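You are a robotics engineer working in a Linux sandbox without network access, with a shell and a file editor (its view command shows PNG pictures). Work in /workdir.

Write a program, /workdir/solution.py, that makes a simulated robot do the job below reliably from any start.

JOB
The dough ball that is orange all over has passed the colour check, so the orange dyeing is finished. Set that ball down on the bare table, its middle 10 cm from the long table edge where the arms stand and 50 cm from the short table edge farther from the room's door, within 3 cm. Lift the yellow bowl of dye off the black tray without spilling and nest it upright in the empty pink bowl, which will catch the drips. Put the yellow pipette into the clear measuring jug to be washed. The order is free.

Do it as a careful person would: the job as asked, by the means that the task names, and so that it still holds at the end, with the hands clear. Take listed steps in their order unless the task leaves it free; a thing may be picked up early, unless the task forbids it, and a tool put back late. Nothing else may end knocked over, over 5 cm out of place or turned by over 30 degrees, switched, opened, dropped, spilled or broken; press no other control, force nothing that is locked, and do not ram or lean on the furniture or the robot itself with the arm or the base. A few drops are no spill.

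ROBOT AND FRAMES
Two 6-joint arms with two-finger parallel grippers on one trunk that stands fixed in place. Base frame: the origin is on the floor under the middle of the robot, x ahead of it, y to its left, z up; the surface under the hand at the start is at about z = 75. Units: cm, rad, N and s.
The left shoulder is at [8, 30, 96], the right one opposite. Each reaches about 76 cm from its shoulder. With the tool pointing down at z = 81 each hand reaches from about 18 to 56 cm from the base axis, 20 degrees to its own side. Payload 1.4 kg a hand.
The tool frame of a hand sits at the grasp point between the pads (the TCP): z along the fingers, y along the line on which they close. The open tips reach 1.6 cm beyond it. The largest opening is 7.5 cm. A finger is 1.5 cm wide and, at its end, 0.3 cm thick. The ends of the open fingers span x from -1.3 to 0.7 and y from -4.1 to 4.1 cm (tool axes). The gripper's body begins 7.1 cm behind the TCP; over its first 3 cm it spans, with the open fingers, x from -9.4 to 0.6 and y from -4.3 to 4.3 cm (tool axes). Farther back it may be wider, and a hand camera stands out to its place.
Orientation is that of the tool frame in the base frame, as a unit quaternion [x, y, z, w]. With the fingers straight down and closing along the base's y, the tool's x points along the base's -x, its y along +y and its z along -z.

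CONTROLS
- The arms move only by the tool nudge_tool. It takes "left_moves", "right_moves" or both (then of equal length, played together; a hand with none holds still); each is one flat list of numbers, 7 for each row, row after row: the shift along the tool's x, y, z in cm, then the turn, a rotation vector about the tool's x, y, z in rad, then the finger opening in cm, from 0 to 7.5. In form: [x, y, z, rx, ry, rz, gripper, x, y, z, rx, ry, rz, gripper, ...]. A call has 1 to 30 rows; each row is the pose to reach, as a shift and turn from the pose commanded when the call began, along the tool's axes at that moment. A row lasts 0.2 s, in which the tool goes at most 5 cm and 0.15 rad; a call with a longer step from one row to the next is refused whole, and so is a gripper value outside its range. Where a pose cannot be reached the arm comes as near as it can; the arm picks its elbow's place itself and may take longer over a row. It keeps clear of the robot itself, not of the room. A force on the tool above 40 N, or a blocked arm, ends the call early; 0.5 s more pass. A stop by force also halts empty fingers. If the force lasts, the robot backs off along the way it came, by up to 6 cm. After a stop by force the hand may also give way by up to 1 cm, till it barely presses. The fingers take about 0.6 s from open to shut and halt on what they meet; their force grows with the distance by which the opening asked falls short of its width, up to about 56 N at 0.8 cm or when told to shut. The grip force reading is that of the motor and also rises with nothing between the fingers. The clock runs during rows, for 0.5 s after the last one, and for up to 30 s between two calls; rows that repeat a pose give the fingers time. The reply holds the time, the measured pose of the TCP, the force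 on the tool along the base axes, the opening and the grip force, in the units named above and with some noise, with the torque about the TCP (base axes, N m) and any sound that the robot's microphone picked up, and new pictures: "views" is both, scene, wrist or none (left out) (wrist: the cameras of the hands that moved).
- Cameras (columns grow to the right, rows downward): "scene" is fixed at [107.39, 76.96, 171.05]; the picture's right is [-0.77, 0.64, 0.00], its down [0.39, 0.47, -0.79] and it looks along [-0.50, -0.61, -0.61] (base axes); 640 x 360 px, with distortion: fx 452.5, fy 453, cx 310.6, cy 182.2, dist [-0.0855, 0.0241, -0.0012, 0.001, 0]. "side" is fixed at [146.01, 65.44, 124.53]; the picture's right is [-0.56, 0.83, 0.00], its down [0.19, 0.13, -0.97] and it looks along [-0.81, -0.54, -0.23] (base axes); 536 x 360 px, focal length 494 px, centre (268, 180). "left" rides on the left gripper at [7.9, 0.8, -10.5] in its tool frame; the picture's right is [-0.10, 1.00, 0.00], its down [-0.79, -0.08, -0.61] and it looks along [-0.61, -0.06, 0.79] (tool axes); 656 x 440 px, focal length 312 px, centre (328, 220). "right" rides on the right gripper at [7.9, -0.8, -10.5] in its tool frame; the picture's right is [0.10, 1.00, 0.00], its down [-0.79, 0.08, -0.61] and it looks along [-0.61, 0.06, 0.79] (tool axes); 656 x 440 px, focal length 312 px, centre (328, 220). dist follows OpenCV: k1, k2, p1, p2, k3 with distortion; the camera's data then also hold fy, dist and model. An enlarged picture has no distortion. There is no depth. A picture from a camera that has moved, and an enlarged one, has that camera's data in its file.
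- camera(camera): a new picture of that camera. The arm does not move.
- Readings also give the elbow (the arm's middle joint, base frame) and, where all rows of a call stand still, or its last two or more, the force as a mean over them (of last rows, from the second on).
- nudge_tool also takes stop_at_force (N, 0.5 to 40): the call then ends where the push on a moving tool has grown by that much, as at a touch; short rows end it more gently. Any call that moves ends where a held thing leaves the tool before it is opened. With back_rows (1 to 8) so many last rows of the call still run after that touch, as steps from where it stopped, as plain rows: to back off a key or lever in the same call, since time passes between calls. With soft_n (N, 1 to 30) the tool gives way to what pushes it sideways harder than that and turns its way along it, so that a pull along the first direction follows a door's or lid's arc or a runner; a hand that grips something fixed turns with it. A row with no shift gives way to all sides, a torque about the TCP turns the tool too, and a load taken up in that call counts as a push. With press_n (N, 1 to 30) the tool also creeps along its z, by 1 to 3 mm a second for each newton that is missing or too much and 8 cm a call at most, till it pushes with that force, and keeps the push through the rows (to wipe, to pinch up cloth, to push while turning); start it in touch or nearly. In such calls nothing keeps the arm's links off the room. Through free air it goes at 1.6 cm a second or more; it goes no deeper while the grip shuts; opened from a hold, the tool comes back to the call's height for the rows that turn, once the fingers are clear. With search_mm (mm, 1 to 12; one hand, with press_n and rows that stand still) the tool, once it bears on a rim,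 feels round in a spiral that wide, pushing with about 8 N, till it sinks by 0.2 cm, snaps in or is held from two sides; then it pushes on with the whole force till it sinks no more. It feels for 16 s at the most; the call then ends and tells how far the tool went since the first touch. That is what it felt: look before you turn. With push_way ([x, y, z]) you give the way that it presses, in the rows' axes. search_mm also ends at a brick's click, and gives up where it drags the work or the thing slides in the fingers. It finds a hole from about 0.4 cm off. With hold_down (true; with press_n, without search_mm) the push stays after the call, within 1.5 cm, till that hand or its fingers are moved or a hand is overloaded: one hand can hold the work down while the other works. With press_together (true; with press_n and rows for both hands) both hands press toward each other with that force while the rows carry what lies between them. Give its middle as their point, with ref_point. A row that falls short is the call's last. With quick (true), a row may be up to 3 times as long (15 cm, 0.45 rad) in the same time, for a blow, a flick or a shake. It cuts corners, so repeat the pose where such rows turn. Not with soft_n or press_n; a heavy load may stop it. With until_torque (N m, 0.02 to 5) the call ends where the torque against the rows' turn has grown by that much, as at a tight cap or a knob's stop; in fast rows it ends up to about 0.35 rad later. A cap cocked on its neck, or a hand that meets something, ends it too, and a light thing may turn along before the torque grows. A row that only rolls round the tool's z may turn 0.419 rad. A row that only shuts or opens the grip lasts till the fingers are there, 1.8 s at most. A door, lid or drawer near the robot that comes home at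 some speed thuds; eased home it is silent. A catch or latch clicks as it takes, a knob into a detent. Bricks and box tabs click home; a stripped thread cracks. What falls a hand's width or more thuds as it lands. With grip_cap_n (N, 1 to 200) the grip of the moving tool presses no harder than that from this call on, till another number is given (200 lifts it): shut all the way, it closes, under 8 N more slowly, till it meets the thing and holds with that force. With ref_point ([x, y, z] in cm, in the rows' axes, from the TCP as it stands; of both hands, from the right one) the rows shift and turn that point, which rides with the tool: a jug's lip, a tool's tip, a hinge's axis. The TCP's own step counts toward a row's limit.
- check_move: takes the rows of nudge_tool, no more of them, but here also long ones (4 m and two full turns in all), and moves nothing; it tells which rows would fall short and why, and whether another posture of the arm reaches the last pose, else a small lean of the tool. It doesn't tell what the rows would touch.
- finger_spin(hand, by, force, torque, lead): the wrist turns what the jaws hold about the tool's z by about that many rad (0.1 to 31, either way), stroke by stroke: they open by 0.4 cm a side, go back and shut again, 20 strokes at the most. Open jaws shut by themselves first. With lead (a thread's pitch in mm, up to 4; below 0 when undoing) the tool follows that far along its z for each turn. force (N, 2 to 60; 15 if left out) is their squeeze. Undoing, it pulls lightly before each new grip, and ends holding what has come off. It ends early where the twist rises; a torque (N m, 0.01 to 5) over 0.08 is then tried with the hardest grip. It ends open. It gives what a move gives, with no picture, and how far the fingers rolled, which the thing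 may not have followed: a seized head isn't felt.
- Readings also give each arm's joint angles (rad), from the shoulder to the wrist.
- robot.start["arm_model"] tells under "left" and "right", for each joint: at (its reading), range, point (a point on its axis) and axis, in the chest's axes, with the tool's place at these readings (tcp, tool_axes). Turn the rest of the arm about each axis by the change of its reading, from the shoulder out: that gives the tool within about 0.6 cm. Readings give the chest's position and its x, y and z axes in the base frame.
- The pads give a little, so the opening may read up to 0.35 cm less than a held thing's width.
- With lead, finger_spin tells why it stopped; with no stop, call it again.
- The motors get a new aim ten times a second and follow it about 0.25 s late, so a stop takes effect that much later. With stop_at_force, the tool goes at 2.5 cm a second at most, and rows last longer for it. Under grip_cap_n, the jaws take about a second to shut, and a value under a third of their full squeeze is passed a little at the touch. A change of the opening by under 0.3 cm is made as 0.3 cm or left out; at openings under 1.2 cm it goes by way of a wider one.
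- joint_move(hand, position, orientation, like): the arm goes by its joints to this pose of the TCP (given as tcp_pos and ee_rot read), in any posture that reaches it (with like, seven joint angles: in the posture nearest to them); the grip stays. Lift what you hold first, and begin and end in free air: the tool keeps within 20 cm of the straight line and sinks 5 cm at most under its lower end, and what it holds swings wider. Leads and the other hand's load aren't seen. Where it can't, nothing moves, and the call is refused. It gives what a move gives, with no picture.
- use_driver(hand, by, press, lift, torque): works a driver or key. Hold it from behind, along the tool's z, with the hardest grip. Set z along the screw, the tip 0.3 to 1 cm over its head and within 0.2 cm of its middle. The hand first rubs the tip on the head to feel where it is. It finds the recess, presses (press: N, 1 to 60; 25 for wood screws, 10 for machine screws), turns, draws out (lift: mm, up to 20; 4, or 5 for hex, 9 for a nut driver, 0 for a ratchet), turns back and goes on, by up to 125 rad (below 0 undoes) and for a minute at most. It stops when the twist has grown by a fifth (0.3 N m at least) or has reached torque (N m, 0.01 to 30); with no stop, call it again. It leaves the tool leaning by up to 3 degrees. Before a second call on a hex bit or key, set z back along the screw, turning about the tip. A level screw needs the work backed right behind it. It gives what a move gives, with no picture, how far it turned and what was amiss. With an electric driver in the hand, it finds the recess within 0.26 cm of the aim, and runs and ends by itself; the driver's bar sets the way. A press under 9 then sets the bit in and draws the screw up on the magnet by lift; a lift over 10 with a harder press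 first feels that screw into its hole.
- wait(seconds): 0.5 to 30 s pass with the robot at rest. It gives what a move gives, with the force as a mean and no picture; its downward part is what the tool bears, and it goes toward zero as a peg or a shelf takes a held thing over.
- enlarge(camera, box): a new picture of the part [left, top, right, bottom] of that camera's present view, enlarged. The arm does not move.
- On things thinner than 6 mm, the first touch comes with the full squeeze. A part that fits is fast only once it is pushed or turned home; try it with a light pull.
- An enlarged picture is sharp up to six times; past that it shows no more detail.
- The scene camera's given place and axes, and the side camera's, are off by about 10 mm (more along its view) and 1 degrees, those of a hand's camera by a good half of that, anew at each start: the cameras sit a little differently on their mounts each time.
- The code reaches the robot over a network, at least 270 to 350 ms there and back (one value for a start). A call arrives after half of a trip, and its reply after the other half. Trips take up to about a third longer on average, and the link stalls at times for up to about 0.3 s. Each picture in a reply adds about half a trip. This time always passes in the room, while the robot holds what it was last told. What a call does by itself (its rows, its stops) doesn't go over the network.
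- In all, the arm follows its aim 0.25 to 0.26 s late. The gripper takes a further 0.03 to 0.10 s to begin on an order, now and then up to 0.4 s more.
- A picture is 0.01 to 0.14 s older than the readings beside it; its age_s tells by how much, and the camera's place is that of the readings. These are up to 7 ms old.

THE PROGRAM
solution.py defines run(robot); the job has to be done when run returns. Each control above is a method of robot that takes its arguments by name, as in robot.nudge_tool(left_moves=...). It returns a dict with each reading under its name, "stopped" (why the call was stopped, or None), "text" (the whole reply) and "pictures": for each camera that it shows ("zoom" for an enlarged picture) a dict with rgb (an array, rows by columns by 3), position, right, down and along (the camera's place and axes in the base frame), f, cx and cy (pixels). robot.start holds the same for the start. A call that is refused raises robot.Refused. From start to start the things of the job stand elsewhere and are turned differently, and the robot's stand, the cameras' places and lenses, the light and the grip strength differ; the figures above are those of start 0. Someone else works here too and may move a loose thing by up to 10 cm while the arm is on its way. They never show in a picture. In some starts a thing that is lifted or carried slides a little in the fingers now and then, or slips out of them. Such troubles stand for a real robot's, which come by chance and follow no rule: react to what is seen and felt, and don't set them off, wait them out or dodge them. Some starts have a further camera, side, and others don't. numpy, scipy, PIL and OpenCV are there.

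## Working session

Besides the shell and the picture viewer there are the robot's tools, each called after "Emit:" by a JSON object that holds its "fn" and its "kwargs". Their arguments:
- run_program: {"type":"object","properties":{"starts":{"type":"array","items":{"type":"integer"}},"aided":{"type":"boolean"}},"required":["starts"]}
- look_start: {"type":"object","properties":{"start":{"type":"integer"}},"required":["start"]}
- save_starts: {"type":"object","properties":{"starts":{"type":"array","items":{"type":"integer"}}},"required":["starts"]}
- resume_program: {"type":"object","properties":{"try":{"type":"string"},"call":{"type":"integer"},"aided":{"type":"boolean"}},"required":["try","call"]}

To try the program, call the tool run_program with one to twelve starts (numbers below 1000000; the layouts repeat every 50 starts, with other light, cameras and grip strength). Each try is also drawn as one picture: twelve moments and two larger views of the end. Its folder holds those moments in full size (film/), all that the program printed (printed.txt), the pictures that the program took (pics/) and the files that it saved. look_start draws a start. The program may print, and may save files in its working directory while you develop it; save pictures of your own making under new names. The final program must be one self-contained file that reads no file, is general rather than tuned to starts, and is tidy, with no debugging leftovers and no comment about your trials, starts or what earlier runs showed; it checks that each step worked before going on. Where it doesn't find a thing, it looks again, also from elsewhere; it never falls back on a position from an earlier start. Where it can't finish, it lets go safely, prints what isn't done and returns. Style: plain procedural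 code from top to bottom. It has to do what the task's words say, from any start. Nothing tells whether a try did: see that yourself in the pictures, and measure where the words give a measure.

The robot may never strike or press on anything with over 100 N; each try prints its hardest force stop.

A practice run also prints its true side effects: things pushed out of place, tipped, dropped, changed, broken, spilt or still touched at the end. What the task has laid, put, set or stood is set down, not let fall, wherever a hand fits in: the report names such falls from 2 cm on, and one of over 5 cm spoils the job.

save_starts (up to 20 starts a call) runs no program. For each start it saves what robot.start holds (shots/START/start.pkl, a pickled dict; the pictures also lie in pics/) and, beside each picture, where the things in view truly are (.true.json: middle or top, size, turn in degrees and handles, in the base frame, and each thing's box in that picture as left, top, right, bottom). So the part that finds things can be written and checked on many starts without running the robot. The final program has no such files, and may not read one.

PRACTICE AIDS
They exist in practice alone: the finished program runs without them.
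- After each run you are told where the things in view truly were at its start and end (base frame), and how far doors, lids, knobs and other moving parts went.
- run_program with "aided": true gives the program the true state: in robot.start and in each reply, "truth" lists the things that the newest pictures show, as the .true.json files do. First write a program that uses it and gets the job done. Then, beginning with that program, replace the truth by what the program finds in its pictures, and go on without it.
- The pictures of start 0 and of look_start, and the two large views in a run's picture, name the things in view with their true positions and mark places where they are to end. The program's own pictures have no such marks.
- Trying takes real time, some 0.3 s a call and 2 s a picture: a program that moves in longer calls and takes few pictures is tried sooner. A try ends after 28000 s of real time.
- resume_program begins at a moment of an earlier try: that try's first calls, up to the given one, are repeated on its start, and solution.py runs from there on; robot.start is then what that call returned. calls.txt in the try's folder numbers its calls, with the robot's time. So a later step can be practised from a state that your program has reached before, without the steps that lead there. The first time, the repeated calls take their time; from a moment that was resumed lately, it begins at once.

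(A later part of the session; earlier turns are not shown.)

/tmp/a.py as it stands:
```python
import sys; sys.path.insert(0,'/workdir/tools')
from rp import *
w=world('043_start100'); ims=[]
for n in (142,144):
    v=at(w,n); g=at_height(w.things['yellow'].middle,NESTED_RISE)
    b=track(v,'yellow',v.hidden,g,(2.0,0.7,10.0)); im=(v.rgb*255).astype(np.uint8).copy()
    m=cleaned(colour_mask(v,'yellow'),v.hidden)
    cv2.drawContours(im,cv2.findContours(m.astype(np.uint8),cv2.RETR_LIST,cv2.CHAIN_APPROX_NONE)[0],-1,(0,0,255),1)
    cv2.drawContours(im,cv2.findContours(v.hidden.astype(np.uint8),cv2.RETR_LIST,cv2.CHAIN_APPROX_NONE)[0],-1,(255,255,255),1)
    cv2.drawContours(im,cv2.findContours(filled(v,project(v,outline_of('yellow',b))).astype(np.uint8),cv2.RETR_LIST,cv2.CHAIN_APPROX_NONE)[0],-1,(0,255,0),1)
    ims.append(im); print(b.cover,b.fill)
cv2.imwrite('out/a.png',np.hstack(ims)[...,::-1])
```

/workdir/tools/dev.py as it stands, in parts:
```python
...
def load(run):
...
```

```bash
cd /workdir && for f in exps/a.py exps/b.py exps/c.py exps/rest.py exps/seat.py exps/v0.py exps/v1.py exps/vA.py exps/vB.py exps/vC.py exps/multi.py; do echo "=== $f $(stat -c %y $f | cut -c12-16)"; cat $f | cut -c1-200 | head -40; done; ls old
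```

```text
=== exps/a.py 11:33

def seat(w, arm, upright, shift=0.068, margin=0.3):
    inward = unit(upright[2, 1] * upright[:, 1] * FLAT)
    for dip in range(MOST_DIP + 1):
        tcp, frame = over_pink(w, arm, dipped(upright, dip), NESTED_RISE + RISE_PER_DIP * dip)
        tcp -= shift * dip * inward
        lack = TABLE_Z + BOWL_HEIGHT + margin - (tcp + hand_outline(arm.hand, arm.held.gap)[:6] @ frame.T)[:, 2].min()
        if lack <= 0:
            break
    SPY.say('   dip', dip, 'lack', float(lack))
    move(arm, tcp + max(lack, 0.0) * UP, frame, 2.0, touching=True)
    arm.held, arm.sag = None, np.zeros(6)
    return tcp + max(lack, 0.0) * UP, frame, inward

def let_bowl_in(w, arm, upright):
    tcp, frame, inward = seat(w, arm, upright)
    set_fingers(arm, 0.0, 4, grip_cap_n=4.0)
    set_fingers(arm, 0.0, 4, grip_cap_n=1.0)
    for k in range(3):
        set_fingers(arm, 0.0, 10)
=== exps/b.py 11:40

def seat(w, arm, upright, shift=0.068, margin=0.3):
    inward = unit(upright[2, 1] * upright[:, 1] * FLAT)
    for dip in range(MOST_DIP + 1):
        tcp, frame = over_pink(w, arm, dipped(upright, dip), NESTED_RISE + RISE_PER_DIP * dip)
        tcp -= shift * dip * inward
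        lack = TABLE_Z + BOWL_HEIGHT + margin - (tcp + hand_outline(arm.hand, arm.held.gap)[:6] @ frame.T)[:, 2].min()
        if lack <= 0:
            break
    SPY.say('   dip', dip, 'lack', float(lack))
    move(arm, tcp + max(lack, 0.0) * UP, frame, 2.0, touching=True)
    arm.held, arm.sag = None, np.zeros(6)
    return tcp + max(lack, 0.0) * UP, frame, inward

def let_bowl_in(w, arm, upright):
    tcp, frame, inward = seat(w, arm, upright)
    set_fingers(arm, 0.0, 4, grip_cap_n=4.0)
    set_fingers(arm, 5.0, 5)
    arm.robot.wait(seconds=1.0)
=== exps/c.py 12:11

def seat(w, arm, upright, shift=0.068, margin=0.3):
    inward = unit(upright[2, 1] * upright[:, 1] * FLAT)
    for dip in range(MOST_DIP + 1):
        tcp, frame = over_pink(w, arm, dipped(upright, dip), NESTED_RISE + RISE_PER_DIP * dip)
        tcp -= shift * dip * inward
        lack = TABLE_Z + BOWL_HEIGHT + margin - (tcp + hand_outline(arm.hand, arm.held.gap)[:6] @ frame.T)[:, 2].min()
        if lack <= 0:
            break
    SPY.say('   dip', dip, 'lack', float(lack))
    move(arm, tcp + max(lack, 0.0) * UP, frame, 2.0, touching=True)
    arm.held, arm.sag = None, np.zeros(6)
    return tcp + max(lack, 0.0) * UP, frame, inward

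_note = Spy.note
def note(s, r):
    s.say('      ', *['%s %s y%d t%d %s' % ('Y' if t['size'][0] > 11.75 else 'P', t['centre'], t['yaw'], t['tilt'], t['foot_top_z']) for t in r.get('truth', []) if t['name'] == 'plastic bowl' and t['c
Spy.note = note
def let_bowl_in(w, arm, upright):
    keep = arm.held; sag = arm.sag.copy()
    tcp, frame, inward = seat(w, arm, upright)
    arm.sag = sag
    for dz in (0.4, 0.8, 1.2):
        move(arm, tcp - dz * UP, frame, 1.5, touching=True)
    set_fingers(arm, 0.0, 4, grip_cap_n=4.0)
    g = finger_gap(arm)
    set_fingers(arm, g + 0.1, 3)
    set_fingers(arm, g + 0.1, 3)
    P, R = tool_pose(arm); tip = P + 1.6 * R[:, 2]
    for a in (3, 6, 9, 12):
        Rn = dipped(R, -a)
        move(arm, tip - 1.6 * Rn[:, 2] + 0.02 * a * UP, Rn, 2.0, touching=True)
    set_fingers(arm, 2.0, 3)
=== exps/rest.py 12:15
def SEAT(w, arm, upright):
    inward = unit(upright[2, 1] * upright[:, 1] * FLAT)
    for dip in range(15):
        tcp, frame = over_pink(w, arm, dipped(upright, dip), NESTED_RISE + RISE_PER_DIP * dip)
        tcp -= 0.068 * dip * inward
        lack = TABLE_Z + BOWL_HEIGHT + 0.3 - (tcp + hand_outline(arm.hand, arm.held.gap)[:6] @ frame.T)[:, 2].min()
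        if lack <= 0:
            break
    move(arm, tcp, frame, 2.0, touching=True)
    move(arm, tcp - 0.3 * UP - 0.6 * arm.sag[:3], Rotation.from_rotvec(-0.6 * arm.sag[3:]).as_matrix() @ frame, 1.5, touching=True)
    arm.held, arm.sag = None, np.zeros(6)
    w.things["yellow"] = new_thing(at_height(w.things["pink"].middle, NESTED_RISE))
    w.dip = dip
    return dip, lack, inward
=== exps/seat.py 11:40

def seat(w, arm, upright, shift=0.068, margin=0.3):
    inward = unit(upright[2, 1] * upright[:, 1] * FLAT)
    for dip in range(MOST_DIP + 1):
        tcp, frame = over_pink(w, arm, dipped(upright, dip), NESTED_RISE + RISE_PER_DIP * dip)
        tcp -= shift * dip * inward
        lack = TABLE_Z + BOWL_HEIGHT + margin - (tcp + hand_outline(arm.hand, arm.held.gap)[:6] @ frame.T)[:, 2].min()
        if lack <= 0:
            break
    SPY.say('   dip', dip, 'lack', float(lack))
    move(arm, tcp + max(lack, 0.0) * UP, frame, 2.0, touching=True)
    arm.held, arm.sag = None, np.zeros(6)
    return tcp + max(lack, 0.0) * UP, frame, inward
=== exps/v0.py 12:58

=== exps/v1.py 13:56
def release_bowl(arm):
    set_fingers(arm, 0.0, 4, grip_cap_n=LIGHT_GRIP)
    if SPY.k % 2: set_fingers(arm, 0.0, 4, grip_cap_n=1.0)
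    g = finger_gap(arm)
    set_fingers(arm, g + 0.03, 3)
    if SPY.k % 2: set_fingers(arm, g + 0.35, 2)
    back_off(arm, "yellow")
=== exps/vA.py 11:46
SEAT = seat
def RELEASE(w, arm):
    set_fingers(arm, 0.0, 4, grip_cap_n=4.0)
    for opening in (1.3, 2.0): set_fingers(arm, opening, 2)
=== exps/vB.py 11:46
SEAT = seat
def RELEASE(w, arm):
    set_fingers(arm, 0.0, 4, grip_cap_n=4.0)
    set_fingers(arm, 4.0, 4)
=== exps/vC.py 12:15
def SEAT(w, arm, upright):
    inward = unit(upright[2, 1] * upright[:, 1] * FLAT)
    for dip in range(15):
        tcp, frame = over_pink(w, arm, dipped(upright, dip), NESTED_RISE + RISE_PER_DIP * dip)
        tcp -= 0.068 * dip * inward
        lack = TABLE_Z + BOWL_HEIGHT + 0.3 - (tcp + hand_outline(arm.hand, arm.held.gap)[:6] @ frame.T)[:, 2].min()
        if lack <= 0:
            break
    move(arm, tcp, frame, 2.0, touching=True)
    move(arm, tcp - 0.3 * UP - 0.6 * arm.sag[:3], Rotation.from_rotvec(-0.6 * arm.sag[3:]).as_matrix() @ frame, 1.5, touching=True)
    arm.held, arm.sag = None, np.zeros(6)
    w.things["yellow"] = new_thing(at_height(w.things["pink"].middle, NESTED_RISE))
    w.dip = dip
    return dip, lack, inward
def RELEASE(w, arm):
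    set_fingers(arm, 0.0, 4, grip_cap_n=4.0)
    set_fingers(arm, finger_gap(arm) + 0.15, 2)
    set_fingers(arm, 3.0, 3)
=== exps/multi.py 13:56

TRIALS = 9
def truth_pair():
    out = {}
    for t in SPY.last.get('truth', []):
        if t['name'] == 'plastic bowl' and t['centre'][1] < 55: out['Y' if t['size'][0] > 11.75 else 'P'] = (np.array(t['centre'], float), t['yaw'], t.get('tilt', 0))
    return out
_note = Spy.note
def note(s, r):
    s.last = r; _note(s, r)
Spy.note = note
def reporting(name):
    f = globals()[name]
    def g(w, *a):
        T0 = truth_pair(); r = f(w, *a); T2 = truth_pair()
        try: SPY.say('TRIAL', name, SPY.n, 'shift %.1f' % apart(T2['P'][0], T0['P'][0]), 'yaw %.0f' % wrapped(T2['P'][1] - T0['P'][1]), 'end %.1f t%d' % (T2['Y'][0][2], T2['Y'][2]))
        except KeyError: SPY.say('TRIAL', name, 'unseen')
        return r
    globals()[name] = g
reporting('let_bowl_in'); reporting('straighten_bowl')
def unnest(w, home):
    arm = w.arms[0]; make_way(w, arm)
    g = bowl_grasps(arm, at_height(w.things['yellow'].middle, NESTED_RISE), 1.35)
    plan = plan_transfer(w, arm, 'yellow', g, round_places(home), obstacles(w, 'yellow', 'pink'))
    if not plan: return False
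    arm.opening = BOWL_OPENING
    travel(arm, plan.tcp + 4 * UP, plan.frame, obstacles(w)); settle(arm, plan.tcp, plan.frame, 3.0)
    if not grip(w, 'yellow', arm, plan.tcp, plan.frame): return False
    lift_bowl(arm)
    if truth_pair()['P'][0][2] > 78.5:
        SPY.say('TRIAL stuck'); P, R = arm.held.taken_at; move(arm, P - 0.3 * UP, R, 2.0, touching=True); relax(arm); note_let_go(w, arm); back_off(arm, 'yellow'); arm.failed.append((plan.tcp, plan.fr
    rise(arm, 4.0, 3.0); look_past_bowl(w, arm)
    frame = turn(UP, plan.turn) @ levelled(arm)
    set_down(w, arm, home - frame @ arm.held.middle, frame, 6.0)
    return True
def _run(robot):
    w = SimpleNamespace(robot=robot, arms=[new_arm(robot, hand) for hand in SIDE], things={}, table=None, clutter=None, ball_set_down=False, bowl_dropped=False)
    survey(w)
    carry_out(w, handle_ball, ball_done)
    home = w.things['yellow'].middle.copy()
10_kin.py
aided.py
kin0.py
src_016
src_cartesian
v032
v046
v048
```

```bash
cd /workdir && for v in src_016 v032; do echo "== $v"; awk '/^def (let_bowl_in|release_bowl|seat_bowl|nest_bowl|lower_bowl)/{on=1} /^def (leans|bowl_in_pink|handle_bowl|bowl_done)/{on=0} on{print}' old/$v/50_job.py | cut -c1-150; grep -h "PINCH\b.*=" old/$v/*.py | head -3; done; for n in 009 010 011 012 013 014 015 016 017 018 019 020 021 022 023 024 025 026 027 028 029 030 031 032 033 034 035 036 037 038 039 040 041 042; do echo -n "$n:$(ls -d runs/${n}_* 2>/dev/null | wc -l) "; done
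```

```text
== src_016
def nest_bowl(w, arm):
    """Line the held bowl up over the pink one by sight, and lower it in till the fingertips are at the pink rim."""
    for _ in range(5):
        frame = plan_nesting(w, arm)
        if frame is None:
            break
        travel(arm, *over_pink(w, arm, frame, BOWL_HEIGHT + 2.3), obstacles(w), 6.0)
        settle(arm, *over_pink(w, arm, frame, BOWL_HEIGHT + 2.3), 3.0)
        if not look_past_bowl(w, arm) and not watch(w, arm, "pink"):
            break
        frame = levelled(arm)
        if apart(tool_pose(arm)[0], over_pink(w, arm, frame, 0.0)[0]) > 0.7 or angle_between(tool_pose(arm)[1], frame) > 4:
            continue
        entered = over_pink(w, arm, frame, BOWL_HEIGHT - 1.5)
        move(arm, *entered, 3.0, touching=True)
        if tool_pose(arm)[0][2] > entered[0][2] + 0.8:
            rise(arm, 3.0, 3.0)
            continue
        tcp, frame = over_pink(w, arm, dipped(frame, 3.0), NESTED_RISE)
        tips = tcp + hand_outline(arm.hand, arm.held.gap)[:6] @ frame.T
        move(arm, tcp + max(TABLE_Z + BOWL_HEIGHT + 0.1 - tips[:, 2].min(), 0.0) * UP, frame, 2.0, touching=True)
        arm.held, arm.sag = None, np.zeros(6)
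        set_fingers(arm, 0.0, 4, grip_cap_n=4.0)
        w.things["yellow"] = new_thing(at_height(w.things["pink"].middle, NESTED_RISE))
        back_off(arm, "yellow")
        return
    free_hands(w)


== v032
def let_bowl_in(w, arm, upright):
    """Dip the bowl's far side till it rests in the pink one, the fingers clear of that, and open them bit by bit."""
    inward = unit(upright[2, 1] * upright[:, 1] * FLAT)
    for dip in range(MOST_DIP + 1):
        tcp, frame = over_pink(w, arm, dipped(upright, dip), NESTED_RISE + RISE_PER_DIP * dip)
        tcp -= SHIFT_PER_DIP * dip * inward
        lack = TABLE_Z + BOWL_HEIGHT + 0.3 - (tcp + hand_outline(arm.hand, arm.held.gap)[:6] @ frame.T)[:, 2].min()
        if lack <= 0:
            break
    move(arm, tcp + max(lack, 0.0) * UP, frame, 2.0, touching=True)
    arm.held, arm.sag = None, np.zeros(6)
    w.things["yellow"] = new_thing(at_height(w.things["pink"].middle, NESTED_RISE))
    set_fingers(arm, 0.0, 4, grip_cap_n=4.0)
    for opening in EASING_OPEN:
        set_fingers(arm, opening, 2)
    back_off(arm, "yellow")


def nest_bowl(w, arm):
    """Line the held bowl up over the pink one by sight, and lower it in."""
    for _ in range(5):
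        frame = plan_nesting(w, arm)
        if frame is None:
            break
        travel(arm, *over_pink(w, arm, frame, BOWL_HEIGHT + 2.3), obstacles(w), 6.0)
        settle(arm, *over_pink(w, arm, frame, BOWL_HEIGHT + 2.3), 3.0)
        if not look_past_bowl(w, arm) and not watch(w, arm, "pink"):
            break
        frame = levelled(arm)
        if apart(tool_pose(arm)[0], over_pink(w, arm, frame, 0.0)[0]) > 0.7 or angle_between(tool_pose(arm)[1], frame) > 4:
            continue
        entered = over_pink(w, arm, frame, BOWL_HEIGHT - 1.2)
        move(arm, *entered, 3.0, touching=True)
        if tool_pose(arm)[0][2] > entered[0][2] + 0.8:
            rise(arm, 3.0, 3.0)
            continue
        let_bowl_in(w, arm, frame)
        return
    free_hands(w)


009:2 010:1 011:8 012:12 013:12 014:1 015:12 016:12 017:1 018:1 019:1 020:1 021:1 022:1 023:1 024:1 025:1 026:1 027:1 028:12 029:1 030:1 031:1 032:12 033:1 034:1 035:1 036:4 037:1 038:6 039:1 040:1 041:10 042:8 
```

```bash
cd /workdir && cat tools/slides.py; for n in 009 011 012 013 015 016 028 032 043; do f=$(ls -d runs/${n}_* | head -1)/solution.py; echo $n $(grep -E "^(DEEP_PINCH|PINCH|BOWL_PINCH|GRIP_FORCE)|PINCH_DEPTH *[=,]" $f | head -3 | tr '\n' ' '); done; grep -n -A8 "^def bowl_grasps" old/src_016/40_plan.py | cut -c1-160
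```

```text
import sys,re,glob,numpy as np
def vec(s): return np.array([float(x) for x in s.split()])
allv=[]
for d in sorted(x for a in sys.argv[1:] for x in glob.glob('/workdir/runs/%s*'%a)):
    if not glob.glob(d+'/survey.pkl'): continue
    Y=None; out=[]; base=None; last=None; seq=[]
    for l in open(d+'/log.txt'):
        m=re.match(r'\s+TRUE yellow \[(.*?)\] (\S+) ?(\S*)',l)
        if m: Y=vec(m[1])
        if re.match(r'\d',l):
            if last is not None and Y is not None:
                if 'grip' in last[0] and last[2]>20: base=last[1][2]-Y[2]; seq=[]
                elif base is not None and ('lift_bowl' in last[0] or 'nest_bowl' in last[0]) and 'let_bowl' not in last[0] and last[2]>20: seq.append(last[1][2]-Y[2]-base)
            last=None
            m=re.match(r'(\d+) \S+ l (\S*handle_bowl\S*|\S*>bowl>\S*) \d+ \[(.*?)\] .* gap (\S+) (\S+)(.*)',l)
            if m:
                last=(m[2],vec(m[3]),float(m[5]))
                if 'left the tool' in m[6] and base is not None: out.append('OUT(%s)'%' '.join('%.1f'%x for x in seq)); base=None
                elif base is not None and seq and ('let_bowl' in m[2] or 'back_off' in m[2]): out.append('%.1f'%np.median(seq[-3:])); allv.append(np.median(seq[-3:])); base=None
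    if out: print(d.split('/')[-1].replace('start',''),' '.join(out),end=' | ')
print(); print(len(allv),np.histogram(allv,[-1,0.3,0.6,0.9,1.2,1.5,1.8,2.1,2.5,4]))
009 PINCH_DEPTH = 1.7 GRIP_FORCE = {"ball": 4.5, "pipette": 10.0, "yellow": 6.0}
011 PINCH_DEPTH = 2.2 GRIP_FORCE = {"ball": 4.5, "pipette": 10.0, "yellow": 6.0}
012 PINCH_DEPTH = 2.2 GRIP_FORCE = {"ball": 4.5, "pipette": 10.0, "yellow": 6.0}
013 PINCH_DEPTH = 2.2 GRIP_FORCE = {"ball": 4.5, "pipette": 10.0, "yellow": 200.0}
015 PINCH_DEPTH = 2.2 GRIP_FORCE = {"ball": 4.5, "pipette": 10.0, "yellow": 200.0}
016 PINCH_DEPTH = 2.2 GRIP_FORCE = {"ball": 4.5, "pipette": 10.0, "yellow": 200.0}
028 PINCH_DEPTH = 3.7 GRIP_FORCE = {"ball": 4.5, "pipette": 10.0, "yellow": 200.0}
032 PINCH_DEPTH = 3.5 GRIP_FORCE = {"ball": 4.5, "pipette": 10.0, "yellow": 200.0}
043 DEEP_PINCH, RIM_PINCH = 3.5, 1.0 GRIP_FORCE = {"ball": 4.5, "pipette": 10.0, "yellow": 200.0}
32:def bowl_grasps(arm, middle):
33-    """Pinches of the near rim, the fingers along the wall and the middle of their pads square on it."""
34-    swerve, extra, lean, roll = combinations(np.arange(-90, 91, 15), [0, 4, 8, 12], np.arange(-40, 41, 10), [-90, 90])
35-    heading = heading_to(arm.hand, middle) + swerve
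36-    frame = tool_frame(heading, BOWL_SLOPE + extra, roll) @ turn([0, 1, 0], lean)
37-    rim = middle + BOWL_HEIGHT * UP - (BOWL_RIM - 0.1) * level(heading)
38-    pads = rim + PINCH_DEPTH / 2 * tool_frame(heading, BOWL_SLOPE)[..., 2]
39-    return options(tcp=pads - frame @ [-0.3, 0.0, 1.6 - PINCH_DEPTH / 2], frame=frame, opening=BOWL_OPENING,
40-                   cost=0.05 * extra + 0.012 * abs(lean) + 0.001 * abs(swerve))
```

```bash
cd /workdir && python3 tools/slides.py 013 015 016; python3 tools/slides.py 028 032 036 038 041 042 043 045 046 048 049 050
```

```text
013_14 -0.1 | 013_15 -0.3 | 013_17 -0.2 | 013_18 -0.1 | 013_19 -0.4 | 013_22 0.0 | 013_25 -0.1 | 013_30 -0.1 | 013_34 -0.1 | 013_5 -0.1 | 013_6 -0.0 | 013_7 -0.1 | 015_18 0.3 | 015_20 -0.1 | 015_21 -0.2 | 015_23 0.0 | 015_24 -0.3 | 015_25 0.0 | 015_27 0.5 | 015_28 OUT(1.5) 0.3 | 015_29 -0.3 | 015_34 -0.1 | 015_6 -0.2 | 015_7 0.3 | 016_18 0.8 | 016_21 -0.1 | 016_22 0.0 | 016_31 -0.1 | 016_32 OUT() 0.0 | 016_33 -0.3 | 016_34 1.1 | 016_35 0.0 | 016_36 0.1 | 016_37 0.0 | 016_38 1.7 | 016_7 0.3 | 
36 (array([30,  3,  1,  1,  0,  1,  0,  0,  0]), array([-1. ,  0.3,  0.6,  0.9,  1.2,  1.5,  1.8,  2.1,  2.5,  4. ]))
028_18 0.7 | 028_21 -0.1 | 028_22 0.3 | 028_25 -0.3 | 028_29 -0.2 | 028_32 0.0 | 028_33 -0.2 | 028_34 -0.1 | 028_35 -0.3 | 028_38 -0.2 | 028_6 0.0 | 028_7 0.0 | 032_56 0.2 | 032_57 0.3 | 032_68 0.6 | 032_71 -0.1 | 032_72 -0.1 | 032_75 -0.2 | 032_79 -0.1 | 032_82 -0.1 | 032_83 0.0 | 032_84 0.0 | 032_85 -0.3 | 032_88 -0.1 | 036_56 0.2 0.6 | 036_68 1.4 0.3 | 036_75 -0.1 1.6 -0.2 -0.1 0.3 | 036_79 -0.1 0.0 -0.4 | 038_56 0.9 | 038_68 0.7 0.4 0.2 | 038_75 -0.2 -0.1 0.0 -0.1 -0.0 0.0 | 038_79 -0.2 0.0 -0.3 -0.1 | 038_83 -0.2 | 038_85 -0.1 -0.1 -0.3 0.0 -0.3 -0.2 | 041_101 -0.2 0.0 -0.3 0.0 | 041_102 -0.3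 0.5 | 041_103 -0.3 -0.2 -0.2 -0.2 -0.3 | 041_104 -0.4 -0.2 -0.2 0.4 -0.1 | 041_106 0.4 0.3 0.2 | 041_118 1.1 1.0 | 041_125 -0.1 -0.1 -0.1 -0.2 0.0 | 041_129 -0.3 -0.1 -0.2 -0.1 -0.2 | 041_133 OUT(2.4) 0.0 | 041_135 -0.3 0.0 0.1 -0.2 -0.1 | 042_105 -0.1 0.0 | 042_107 0.2 1.0 0.3 1.3 0.5 0.8 0.4 0.4 0.7 | 042_108 -0.1 -0.1 -0.0 -0.3 -0.0 0.0 -0.1 | 042_110 -0.1 0.0 -0.0 | 042_112 0.1 0.2 1.4 0.1 0.0 0.1 0.2 0.4 0.1 | 042_113 -0.3 -0.1 0.1 -0.2 | 042_114 -0.2 | 043_100 0.0 | 043_109 -0.3 | 043_111 -0.2 | 043_115 -0.3 | 043_116 -0.5 | 043_117 0.0 | 043_119 -0.4 | 043_120 -0.2 | 043_123 0.1 | 043_124 -0.3 | 043_126 -0.1 | 043_127 1.3 | 045_128 -0.1 | 045_130 0.0 | 045_131 0.3 | 045_136 0.0 | 045_137 0.1 | 045_139 0.0 | 045_150 -0.1 | 045_152 -0.3 | 046_153 -0.3 | 046_156 -0.1 | 046_157 0.3 | 046_163 -0.1 | 046_164 0.3 | 046_168 1.2 | 046_171 -0.1 | 046_172 -0.1 | 046_175 -0.1 | 046_180 0.0 | 046_184 -0.2 | 046_188 -0.3 | 048_156 0.2 | 048_157 1.8 | 048_201 -0.3 | 048_202 -0.3 | 048_203 -0.4 | 048_204 -0.2 | 048_206 0.4 | 048_208 -0.1 | 048_212 0.1 | 048_218 1.2 | 048_222 0.2 | 048_229 -0.1 | 049_104 0.7 | 049_11 0.9 | 049_127 0.4 | 049_27 -0.3 | 049_28 0.0 | 049_32 0.5 | 049_38 0.0 | 050_127 0.5 | 050_133 -0.1 | 050_157 0.7 | 050_164 -0.1 | 050_213 -0.1 | 050_216 -0.2 | 050_219 0.3 | 050_225 -0.1 | 
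188 (array([150,  19,   8,   4,   5,   2,   0,   0,   0]), array([-1. ,  0.3,  0.6,  0.9,  1.2,  1.5,  1.8,  2.1,  2.5,  4. ]))
```

```bash
cd /workdir && cat > tools/falls.py <<'EOF'
import sys,re,glob,numpy as np,collections
def vec(s): return np.array([float(x) for x in s.split()])
EV=[]
for f in sorted(x for a in sys.argv[1:] for x in glob.glob('/workdir/runs/%s*/log.txt'%a)):
    T={};calls=[];cur=None
    for l in open(f):
        m=re.match(r'(\d+) \S+ [lr] (\S+) \d+ \[(.*?)\] .* gap (\S+) (\S+)',l)
        if m: cur=dict(n=m[1],chain=m[2],gap=float(m[4]),F=float(m[5]),before=dict(T)); calls.append(cur); cur['after']=dict(T)
        m=re.match(r'\s+TRUE (yellow|pink) \[(.*?)\] (\S+) ?(\S*)',l)
        if m:
            T[m[1]]=(vec(m[2]),float(m[3]),float(m[4] or 0))
            if cur: cur['after']=dict(T)
    seq=[]
    for c in calls+[dict(chain='')]:
        key='ST' if 'straighten' in c['chain'] else 'IN' if 'let_bowl_in' in c['chain'] else None
        if seq and key!=seq[0][0]:
            a,b=seq[0][1]['before'],seq[-1][1]['after']
            sh=np.linalg.norm((a['pink'][0]-b['pink'][0])[:2]); yw=abs((a['pink'][1]-b['pink'][1]+180)%360-180)
            fall=max([(x['before']['yellow'][0][2]-x['after']['yellow'][0][2],x['chain'].split('>')[-2],x['n']) for _,x in seq if 'set_fingers' in x['chain']]+[(0,'','')])
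            air=max(x['after']['pink'][0][2] for _,x in seq)
            worst=max(seq,key=lambda s: np.linalg.norm(s[1]['before']['pink'][0]-s[1]['after']['pink'][0])+0.1*abs((s[1]['before']['pink'][1]-s[1]['after']['pink'][1]+180)%360-180))[1]
            EV.append((seq[0][0],fall[0],sh,yw,air,f.split('/')[-2],worst['n'],'>'.join(worst['chain'].split('>')[-2:]),worst['before']['yellow'][2],(worst['before']['yellow'][1]-worst['before']['pink'][1])%360,b['yellow'][0][2],(b['yellow'][1]-b['pink'][1])%360)); seq=[]
        if key: seq.append((key,c))
for k in ('IN','ST'):
    for lo,hi in [(-1,0.3),(0.3,0.6),(0.6,0.9),(0.9,1.2),(1.2,5)]:
        e=[x for x in EV if x[0]==k and lo<x[1]<=hi]
        if e: print(k,'fall',lo,hi,'n',len(e),'big',sum(x[2]>1.5 or x[3]>14 or x[4]>78 for x in e),'median shift %.1f yaw %.0f'%(np.median([x[2] for x in e]),np.median([x[3] for x in e])))
for x in EV:
    if x[2]>1.5 or x[3]>14 or x[4]>78: print(x[0],'fall %.1f shift %.1f yaw %.0f air %.1f'%x[1:5],*x[5:])
import pickle; pickle.dump(EV,open('/tmp/ev.pkl','wb'))
EOF
python3 tools/falls.py 036 038 041 042 043 045 046 048 049 050; python3 - <<'EOF'
import pickle,numpy as np
EV=pickle.load(open('/tmp/ev.pkl','rb')); e=np.array([(x[10],x[11]) for x in EV if x[10]<79.8])
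for N in (8,10,12,14,16,18,20,24,28,32): print(N,'%.2f'%abs(np.mean((e[:,0]-e[:,0].mean())*np.exp(1j*np.radians(e[:,1])*N))/e[:,0].std()),end='; ')
EOF
```

```text
IN fall -1 0.3 n 91 big 3 median shift 0.3 yaw 0
IN fall 0.3 0.6 n 6 big 0 median shift 0.5 yaw 2
IN fall 0.6 0.9 n 12 big 2 median shift 0.6 yaw 2
IN fall 0.9 1.2 n 23 big 4 median shift 0.5 yaw 1
IN fall 1.2 5 n 29 big 0 median shift 0.3 yaw 1
ST fall -1 0.3 n 67 big 3 median shift 0.3 yaw 2
ST fall 0.3 0.6 n 8 big 0 median shift 0.4 yaw 1
ST fall 0.6 0.9 n 2 big 1 median shift 0.6 yaw 16
ST fall 0.9 1.2 n 3 big 2 median shift 2.8 yaw 1
ST fall 1.2 5 n 4 big 4 median shift 1.8 yaw 4
IN fall 0.6 shift 2.4 yaw 42 air 77.7 036_start75 128 RELEASE>set_fingers 5.0 310.0 79.6 310.0
IN fall 1.0 shift 2.4 yaw 1 air 77.8 038_start85 186 RELEASE>set_fingers 14.0 16.0 79.3 20.0
IN fall 0.1 shift 1.1 yaw 1 air 78.1 038_start85 240 RELEASE>set_fingers 10.0 357.0 80.5 356.0
IN fall 0.8 shift 0.4 yaw 6 air 78.1 038_start85 300 back_off>move 0.0 341.0 79.3 340.0
IN fall 0.1 shift 1.0 yaw 4 air 78.1 038_start85 356 RELEASE>set_fingers 11.0 315.0 80.6 315.0
ST fall 1.2 shift 2.1 yaw 1 air 78.0 041_start103 162 straighten_bowl>set_fingers 1.0 316.0 79.3 320.0
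ST fall 1.3 shift 1.6 yaw 0 air 77.9 041_start104 192 straighten_bowl>set_fingers 0.0 220.0 79.3 220.0
IN fall 1.0 shift 1.5 yaw 19 air 77.7 041_start129 81 let_bowl_in>set_fingers 14.0 90.0 79.6 92.0
ST fall 0.9 shift 2.8 yaw 14 air 77.7 041_start129 203 straighten_bowl>set_fingers 10.0 80.0 79.3 80.0
ST fall 0.3 shift 0.4 yaw 5 air 78.1 041_start129 275 straighten_bowl>set_fingers 12.0 24.0 79.3 20.0
ST fall 0.0 shift 1.6 yaw 1 air 77.7 041_start135 361 straighten_bowl>move 3.0 286.0 81.3 283.0
ST fall 0.1 shift 2.6 yaw 24 air 78.1 041_start135 387 back_off>move 7.0 308.0 81.6 282.0
ST fall 78.1 shift 206.1 yaw 72 air 80.3 042_start108 546 shut_on>set_fingers 7.0 200.0 2.8 28.0
ST fall 1.4 shift 2.1 yaw 6 air 77.8 042_start112 677 shut_on>set_fingers 15.0 225.0 79.3 220.0
IN fall 1.1 shift 1.8 yaw 1 air 78.0 042_start113 75 release_bowl>set_fingers 15.0 197.0 79.3 200.0
IN fall 1.0 shift 2.9 yaw 2 air 78.1 042_start113 288 release_bowl>set_fingers 6.0 40.0 79.3 40.0
ST fall 1.1 shift 3.3 yaw 1 air 77.8 043_start100 136 shut_on>set_fingers 13.0 0.0 79.3 0.0
ST fall 1.3 shift 1.6 yaw 12 air 77.7 043_start119 138 shut_on>set_fingers 14.0 115.0 79.3 120.0
IN fall 0.1 shift 2.4 yaw 14 air 77.7 046_start156 147 back_off>move 14.0 335.0 79.3 340.0
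ST fall 0.7 shift 0.9 yaw 32 air 78.4 050_start157 166 shut_on>set_fingers 5.0 0.0 79.3 0.0
8 0.09; 10 0.09; 12 0.09; 14 0.07; 16 0.07; 18 0.12; 20 0.09; 24 0.08; 28 0.08; 32 0.09; 
```

```bash
cd /workdir && ls && wc -l src/* && cat tools/build.sh && cat src/00_head.py src/20_move.py
```

```text
__pycache__
exps
old
out
pics
runs
shots
solution.py
src
start0
tools
   98 src/00_head.py
  111 src/10_kin.py
  192 src/20_move.py
   39 src/30_truth.py
  223 src/30a.py
  245 src/30b.py
  214 src/40_plan.py
  103 src/45_look.py
  382 src/50_job.py
   91 src/90_dev.py
 1698 total
#!/bin/sh
cd /workdir/src
PARTS="00_head.py 10_kin.py 20_move.py 30a.py 30b.py 40_plan.py 45_look.py 50_job.py"
[ "$1" = dev ] && PARTS="$PARTS 90_dev.py"
python3 - $PARTS <<'PY'
import sys
open('/workdir/solution.py','w').write('\n\n\n'.join(open(f).read().strip('\n') for f in sys.argv[1:])+'\n')
PY
python3 -m py_compile ../solution.py && wc -l ../solution.py
"""Tidy up after the orange dyeing.

The pipette goes into the measuring jug, the all-orange ball onto its place on the
bare table, and the yellow bowl of dye into the pink bowl.

Both hand cameras first survey the table and are calibrated on it. Each step then looks
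for its thing, plans a grasp that keeps clear of everything seen, looks again on the
way down, and is repeated until a last look shows that it is done. Where one arm cannot
reach both a thing and its place, it lays the thing down within reach of the other.

Lengths are in cm and angles in degrees. A pose is a pair: the TCP and the tool's axes.
"""
import re
from types import SimpleNamespace

import cv2
import numpy as np
from scipy.optimize import least_squares
from scipy.spatial import cKDTree
from scipy.spatial.distance import cdist
from scipy.spatial.transform import Rotation

UP = np.array([0.0, 0.0, 1.0])
FLAT = np.array([1.0, 1.0, 0.0])
TABLE_Z = 75.0

FROM_LONG_EDGE, FROM_SHORT_EDGE = 10.0, 50.0

BALL_RADIUS = 2.55
BOWL_RIM, PINK_RIM, BOWL_HEIGHT, BOWL_SLOPE = 5.88, 5.73, 5.5, 15.3
BOWL_PROFILE = [(0.0, 0.52), (0.3, 0.665), (0.9, 0.786), (2.05, 0.839), (3.2, 0.893), (4.35, 0.946), (5.5, 1.0)]
NESTED_RISE = 1.55
JUG_FOOT, JUG_RIM, JUG_HEIGHT = 5.0, 6.0, 14.5
PIPETTE_LENGTH = 14.8
TRAY_HEIGHT, TRAY_BORDER = 4.2, 4.0
RESTING_HEIGHT = {"yellow": 0.2, "pink": 0.0, "ball": 2.55, "pipette": 0.5, "jug": 0.0}
GRIP_WIDTH = {"ball": (4.0, 6.0), "pipette": (0.25, 1.6), "yellow": (0.15, 1.0)}


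# ---------------------------------------------------------------- geometry

def unit(v):
    return v / np.linalg.norm(v, axis=-1, keepdims=True)


def dot(a, b):
    return np.sum(a * b, axis=-1)


def apart(a, b):
    """The horizontal distance between points."""
    return np.linalg.norm((a - b) * FLAT, axis=-1)


def at_height(point, height):
    """The point moved to this height above the table."""
    return point * FLAT + np.multiply.outer(TABLE_Z + height, UP)


def level(angle):
    """The horizontal unit vector at this bearing."""
    a = np.radians(angle)
    return np.stack([np.cos(a), np.sin(a), np.zeros_like(a)], axis=-1)


def bearing(v):
    return np.degrees(np.arctan2(v[..., 1], v[..., 0]))


def wrapped(angle):
    return (angle + 180.0) % 360.0 - 180.0


def turn(axis, angle):
    """Rotation matrices about one axis by these angles."""
    angle = np.radians(np.asarray(angle, float))
    vectors = angle.reshape(-1, 1) * np.asarray(axis, float)
    return Rotation.from_rotvec(vectors).as_matrix().reshape(angle.shape + (3, 3))


def righting(up):
    """The rotation that stands a slightly tilted direction upright."""
    return Rotation.from_rotvec(np.cross(up, UP)).as_matrix()


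def tool_frame(heading, tilt, roll=0.0):
    """Fingers down, tilted toward the heading, and rolled about themselves."""
    return turn(UP, heading) @ turn([0, -1, 0], tilt) @ np.diag([-1.0, 1.0, -1.0]) @ turn(UP, roll)


def angle_between(frame_a, frame_b):
    return np.degrees(Rotation.from_matrix(frame_a.T @ frame_b).magnitude())


def combinations(*choices):
    return [grid.ravel().astype(float) for grid in np.meshgrid(*choices, indexing="ij")]


# ---------------------------------------------------------------- moving

FRICTION = np.array([0.22, 0.72, 0.5, 0.43, 0.35, 0.32])
BACKLASH = np.array([0.15, 0.0, 0.0, 0.0, 0.0, 0.0])
LEAST_BEND, MOST_NUDGE = 9.0, 1.5
WIDE = 7.5


class Stopped(Exception):
    """A move has ended early: the hand met something, or lost what it held."""


def read_pose(reply, hand):
    return np.array(reply[hand + "_tcp_pos"]), Rotation.from_quat(reply[hand + "_ee_rot"]).as_matrix()


def new_arm(robot, hand):
    """An arm's state: its last reply and command, what it holds, its failed grasps and its calibration."""
    return SimpleNamespace(robot=robot, hand=hand, reply=robot.start, command=read_pose(robot.start, hand),
                           opening=WIDE, held=None, failed=[], sag=np.zeros(6), play=np.zeros(6), way=np.zeros(6),
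                           error=np.zeros(6), shift=np.zeros(3), mount=np.zeros(3), balance=np.ones(3))


def read_joints(arm):
    return joints_of(arm.hand, *read_pose(arm.reply, arm.hand))[0]


def true_pose(arm, joints):
    """Where the tool really is when the motors read these angles."""
    tcp, frame = pose_of(arm.hand, joints + arm.error)
    return tcp + arm.shift, frame


def tool_pose(arm):
    return true_pose(arm, read_joints(arm) + arm.play)


def finger_gap(arm):
    return arm.reply[arm.hand + "_finger_gap"]


def holds(arm):
    """Whether the fingers are still held apart by the thing that they have taken."""
    return finger_gap(arm) > 0.7 * GRIP_WIDTH[arm.held.name][0] and "left the tool" not in (arm.reply["stopped"] or "")


def stay(arm):
    """Tell a stopped arm outright to stay where it is, so that its command is known again."""
    arm.command = read_pose(arm.reply, arm.hand)
    tcp, frame = pose_of(arm.hand, motor_angles(arm, *tool_pose(arm), arm.sag))
    arm.robot.joint_move(hand=arm.hand, position=tcp.tolist(), orientation=Rotation.from_matrix(frame).as_quat().tolist(),
                         like=arm.reply[arm.hand + "_joint angles"])
    arm.command = tcp, frame


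def send(arm, commands, **options):
    """Play these commanded poses as rows."""
    for first in range(0, len(commands), 30):
        (origin, axes), before = arm.command, read_joints(arm)
        rows = [[*(axes.T @ (tcp - origin)), *Rotation.from_matrix(axes.T @ frame).as_rotvec(), arm.opening]
                for tcp, frame in commands[first:first + 30]]
        arm.reply = arm.robot.nudge_tool(**{arm.hand + "_moves": np.ravel(rows).tolist()}, **options)
        arm.command = commands[first + len(rows) - 1]
        arm.play = np.clip(arm.play + before - read_joints(arm), -BACKLASH, BACKLASH)
        fell_short = any(float(cm) > 0.5 for cm in re.findall(r"short by ([\d.]+) cm", arm.reply["text"]))
        if arm.reply["stopped"] or fell_short:
            stay(arm)
            raise Stopped(arm.reply["stopped"] or "the pose is out of reach")
        if arm.held and not holds(arm):
            raise Stopped("the fingers are empty")


def set_fingers(arm, opening, rows=4, **options):
    arm.opening = opening
    send(arm, [arm.command] * rows, **options)


def relax(arm):
    """Stop pressing: command the pose that the tool has."""
    arm.sag, arm.way = np.zeros(6), np.zeros(6)
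    send(arm, path(arm, arm.command, read_pose(arm.reply, arm.hand), 12.0))


def path(arm, start, end, speed):
    """Poses a row apart that start and end softly, on a line that is straight unless it would overstretch the arm."""
    (first, first_stretch), (last, last_stretch) = (joints_of(arm.hand, *pose) for pose in (start, end))
    swept = abs(last[0] - first[0]) + abs(np.sum(last[1:4] - first[1:4])) + np.abs(last[4:] - first[4:]).sum()
    count = int(1.5 * max(np.linalg.norm(end[0] - start[0]) / (0.2 * speed), swept / min(6.0, 0.7 * speed))) + 2
    time = np.arange(1, count + 1) / count
    share = (time * time * (3 - 2 * time))[:, None]
    tcp = start[0] + share * (end[0] - start[0])
    frame = np.array([pose_of(arm.hand, joints)[1] for joints in first + share * (last - first)])
    excess = joints_of(arm.hand, tcp, frame)[1] - max(first_stretch, last_stretch, EASY_STRETCH)
    return list(zip(tcp - excess.clip(min=0)[:, None] * level(heading_to(arm.hand, tcp)), frame))


def motor_angles(arm, tcp, frame, sag):
    """The angles to ask of the motors for this pose, if the tool sags by this shift and turn."""
    frame = Rotation.from_rotvec(sag[3:]).as_matrix() @ frame
    angles = joints_of(arm.hand, tcp + sag[:3] - arm.shift, frame)[0] - arm.error
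    return angles + max(angles[2] + LEAST_BEND, 0.0) * np.array([0.0, 0.5, -1.0, 0.5, 0.0, 0.0])


def follow(arm, poses, touching=False):
    """Go through these poses, leading each joint by what friction holds it back, and learn the sag."""
    at = motor_angles(arm, *tool_pose(arm), arm.sag)
    lead, commands = joints_of(arm.hand, *arm.command)[0] - at, []
    for pose in poses:
        goal = motor_angles(arm, *pose, arm.sag)
        moving = np.abs(goal - at) > 0.1
        arm.way = np.where(moving, np.sign(goal - at), arm.way)
        wanted = np.where(moving, arm.way * (FRICTION + BACKLASH), lead.clip(-MOST_NUDGE, MOST_NUDGE))
        at, lead = np.where(moving, goal, at), lead + (wanted - lead).clip(-MOST_NUDGE, MOST_NUDGE)
        commands.append(pose_of(arm.hand, at + lead))
    send(arm, commands + commands[-1:] * 2)
    if not touching:
        tcp, frame = tool_pose(arm)
        short = np.concatenate([poses[-1][0] - tcp, Rotation.from_matrix(poses[-1][1] @ frame.T).as_rotvec()])
        most = np.repeat([2.0, 0.06], 3)
        arm.sag = np.clip(arm.sag + 0.6 * short, -most, most)


def within_reach(arm, tcp, frame):
    """The pose, drawn toward the arm's base as far as it takes to reach it."""
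    nearer = tcp - np.arange(0, 30, 0.25)[:, None] * level(heading_to(arm.hand, tcp))
    return nearer[np.argmax(reach_margin(arm, nearer, frame[None].repeat(len(nearer), axis=0)) > 0)], frame


def move(arm, tcp, frame, speed=6.0, touching=False):
    follow(arm, path(arm, tool_pose(arm), within_reach(arm, tcp, frame), speed), touching)


def settle(arm, tcp, frame, speed=5.0):
    """Go straight to a pose, then nudge each joint by what it is still off."""
    if np.linalg.norm(tool_pose(arm)[0] - tcp) > 1.0:
        move(arm, tcp, frame, speed)
    for boldness in (0.7, 0.55, 0.4, 0.4, 0.4, 0.4):
        at = tool_pose(arm)[0]
        if np.linalg.norm(at - tcp) < 0.3:
            break
        off = motor_angles(arm, tcp, frame, np.zeros(6)) - motor_angles(arm, *tool_pose(arm), np.zeros(6))
        off = np.where(np.abs(off) > 0.1, off.clip(-MOST_NUDGE, MOST_NUDGE), 0.0)
        before, arm.way = arm.way, np.where(off, np.sign(off), arm.way)
        command = joints_of(arm.hand, *arm.command)[0] + off + boldness * (arm.way - before) * (FRICTION + BACKLASH)
        send(arm, path(arm, arm.command, pose_of(arm.hand, command), 3.0))
        if np.linalg.norm(at - tcp) > 1.2 and np.linalg.norm(tool_pose(arm)[0] - at) < 0.25:
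            arm.failed.append((tcp, frame))
            raise Stopped("the hand is blocked")


def rise(arm, height, speed=6.0):
    tcp, frame = tool_pose(arm)
    move(arm, tcp + height * UP, frame, speed)


def clearance(arm, poses, things):
    """The room that the hand, and what it holds, has at each of these poses."""
    tcp, frame = (np.array(part) for part in zip(*poses))
    free = room(arm, tcp, frame, max(arm.opening, finger_gap(arm)), things)
    if arm.held:
        points = placed(arm.held.outline, tcp, frame)
        free = np.min([free, gap_to(things, points), points[..., 2].min(axis=1) - TABLE_Z], axis=0)
    return free


def travel(arm, tcp, frame, things, speed=14.0, margin=2.0):
    """Go to a pose: straight if the way is clear by this margin, else over the lowest height that is."""
    ends = [tool_pose(arm), within_reach(arm, tcp, frame)]
    tight = clearance(arm, ends, things)
    for z in np.arange(min(p[2] for p, _ in ends), TABLE_Z + 35, 1.0):
        stops = [within_reach(arm, p + max(z - p[2], 0) * UP, f) for p, f in ends]
        way = path(arm, *stops, 6.0)
        wanted = (tight + 0.3 * cdist([p for p, _ in way], [p for p, _ in ends])).min(axis=1).clip(max=margin)
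        if (clearance(arm, way, things) > wanted - 0.2).all():
            break
    stops = ends[:1] + [stop for stop, (p, _) in zip(stops, ends) if z > p[2] + 0.1] + ends[1:]
    follow(arm, [pose for a, b in zip(stops, stops[1:]) for pose in path(arm, a, b, speed)])


def lookout(hand, heading, distance, height, tilt):
    return arm_base(hand) + distance * level(heading) + (TABLE_Z + height) * UP, tool_frame(heading, tilt)


def resting_pose(arm):
    return lookout(arm.hand, 20 * SIDE[arm.hand], 26, 24, 10)


def park(arm, things):
    if np.linalg.norm(tool_pose(arm)[0] - resting_pose(arm)[0]) > 3:
        travel(arm, *resting_pose(arm), things)
```

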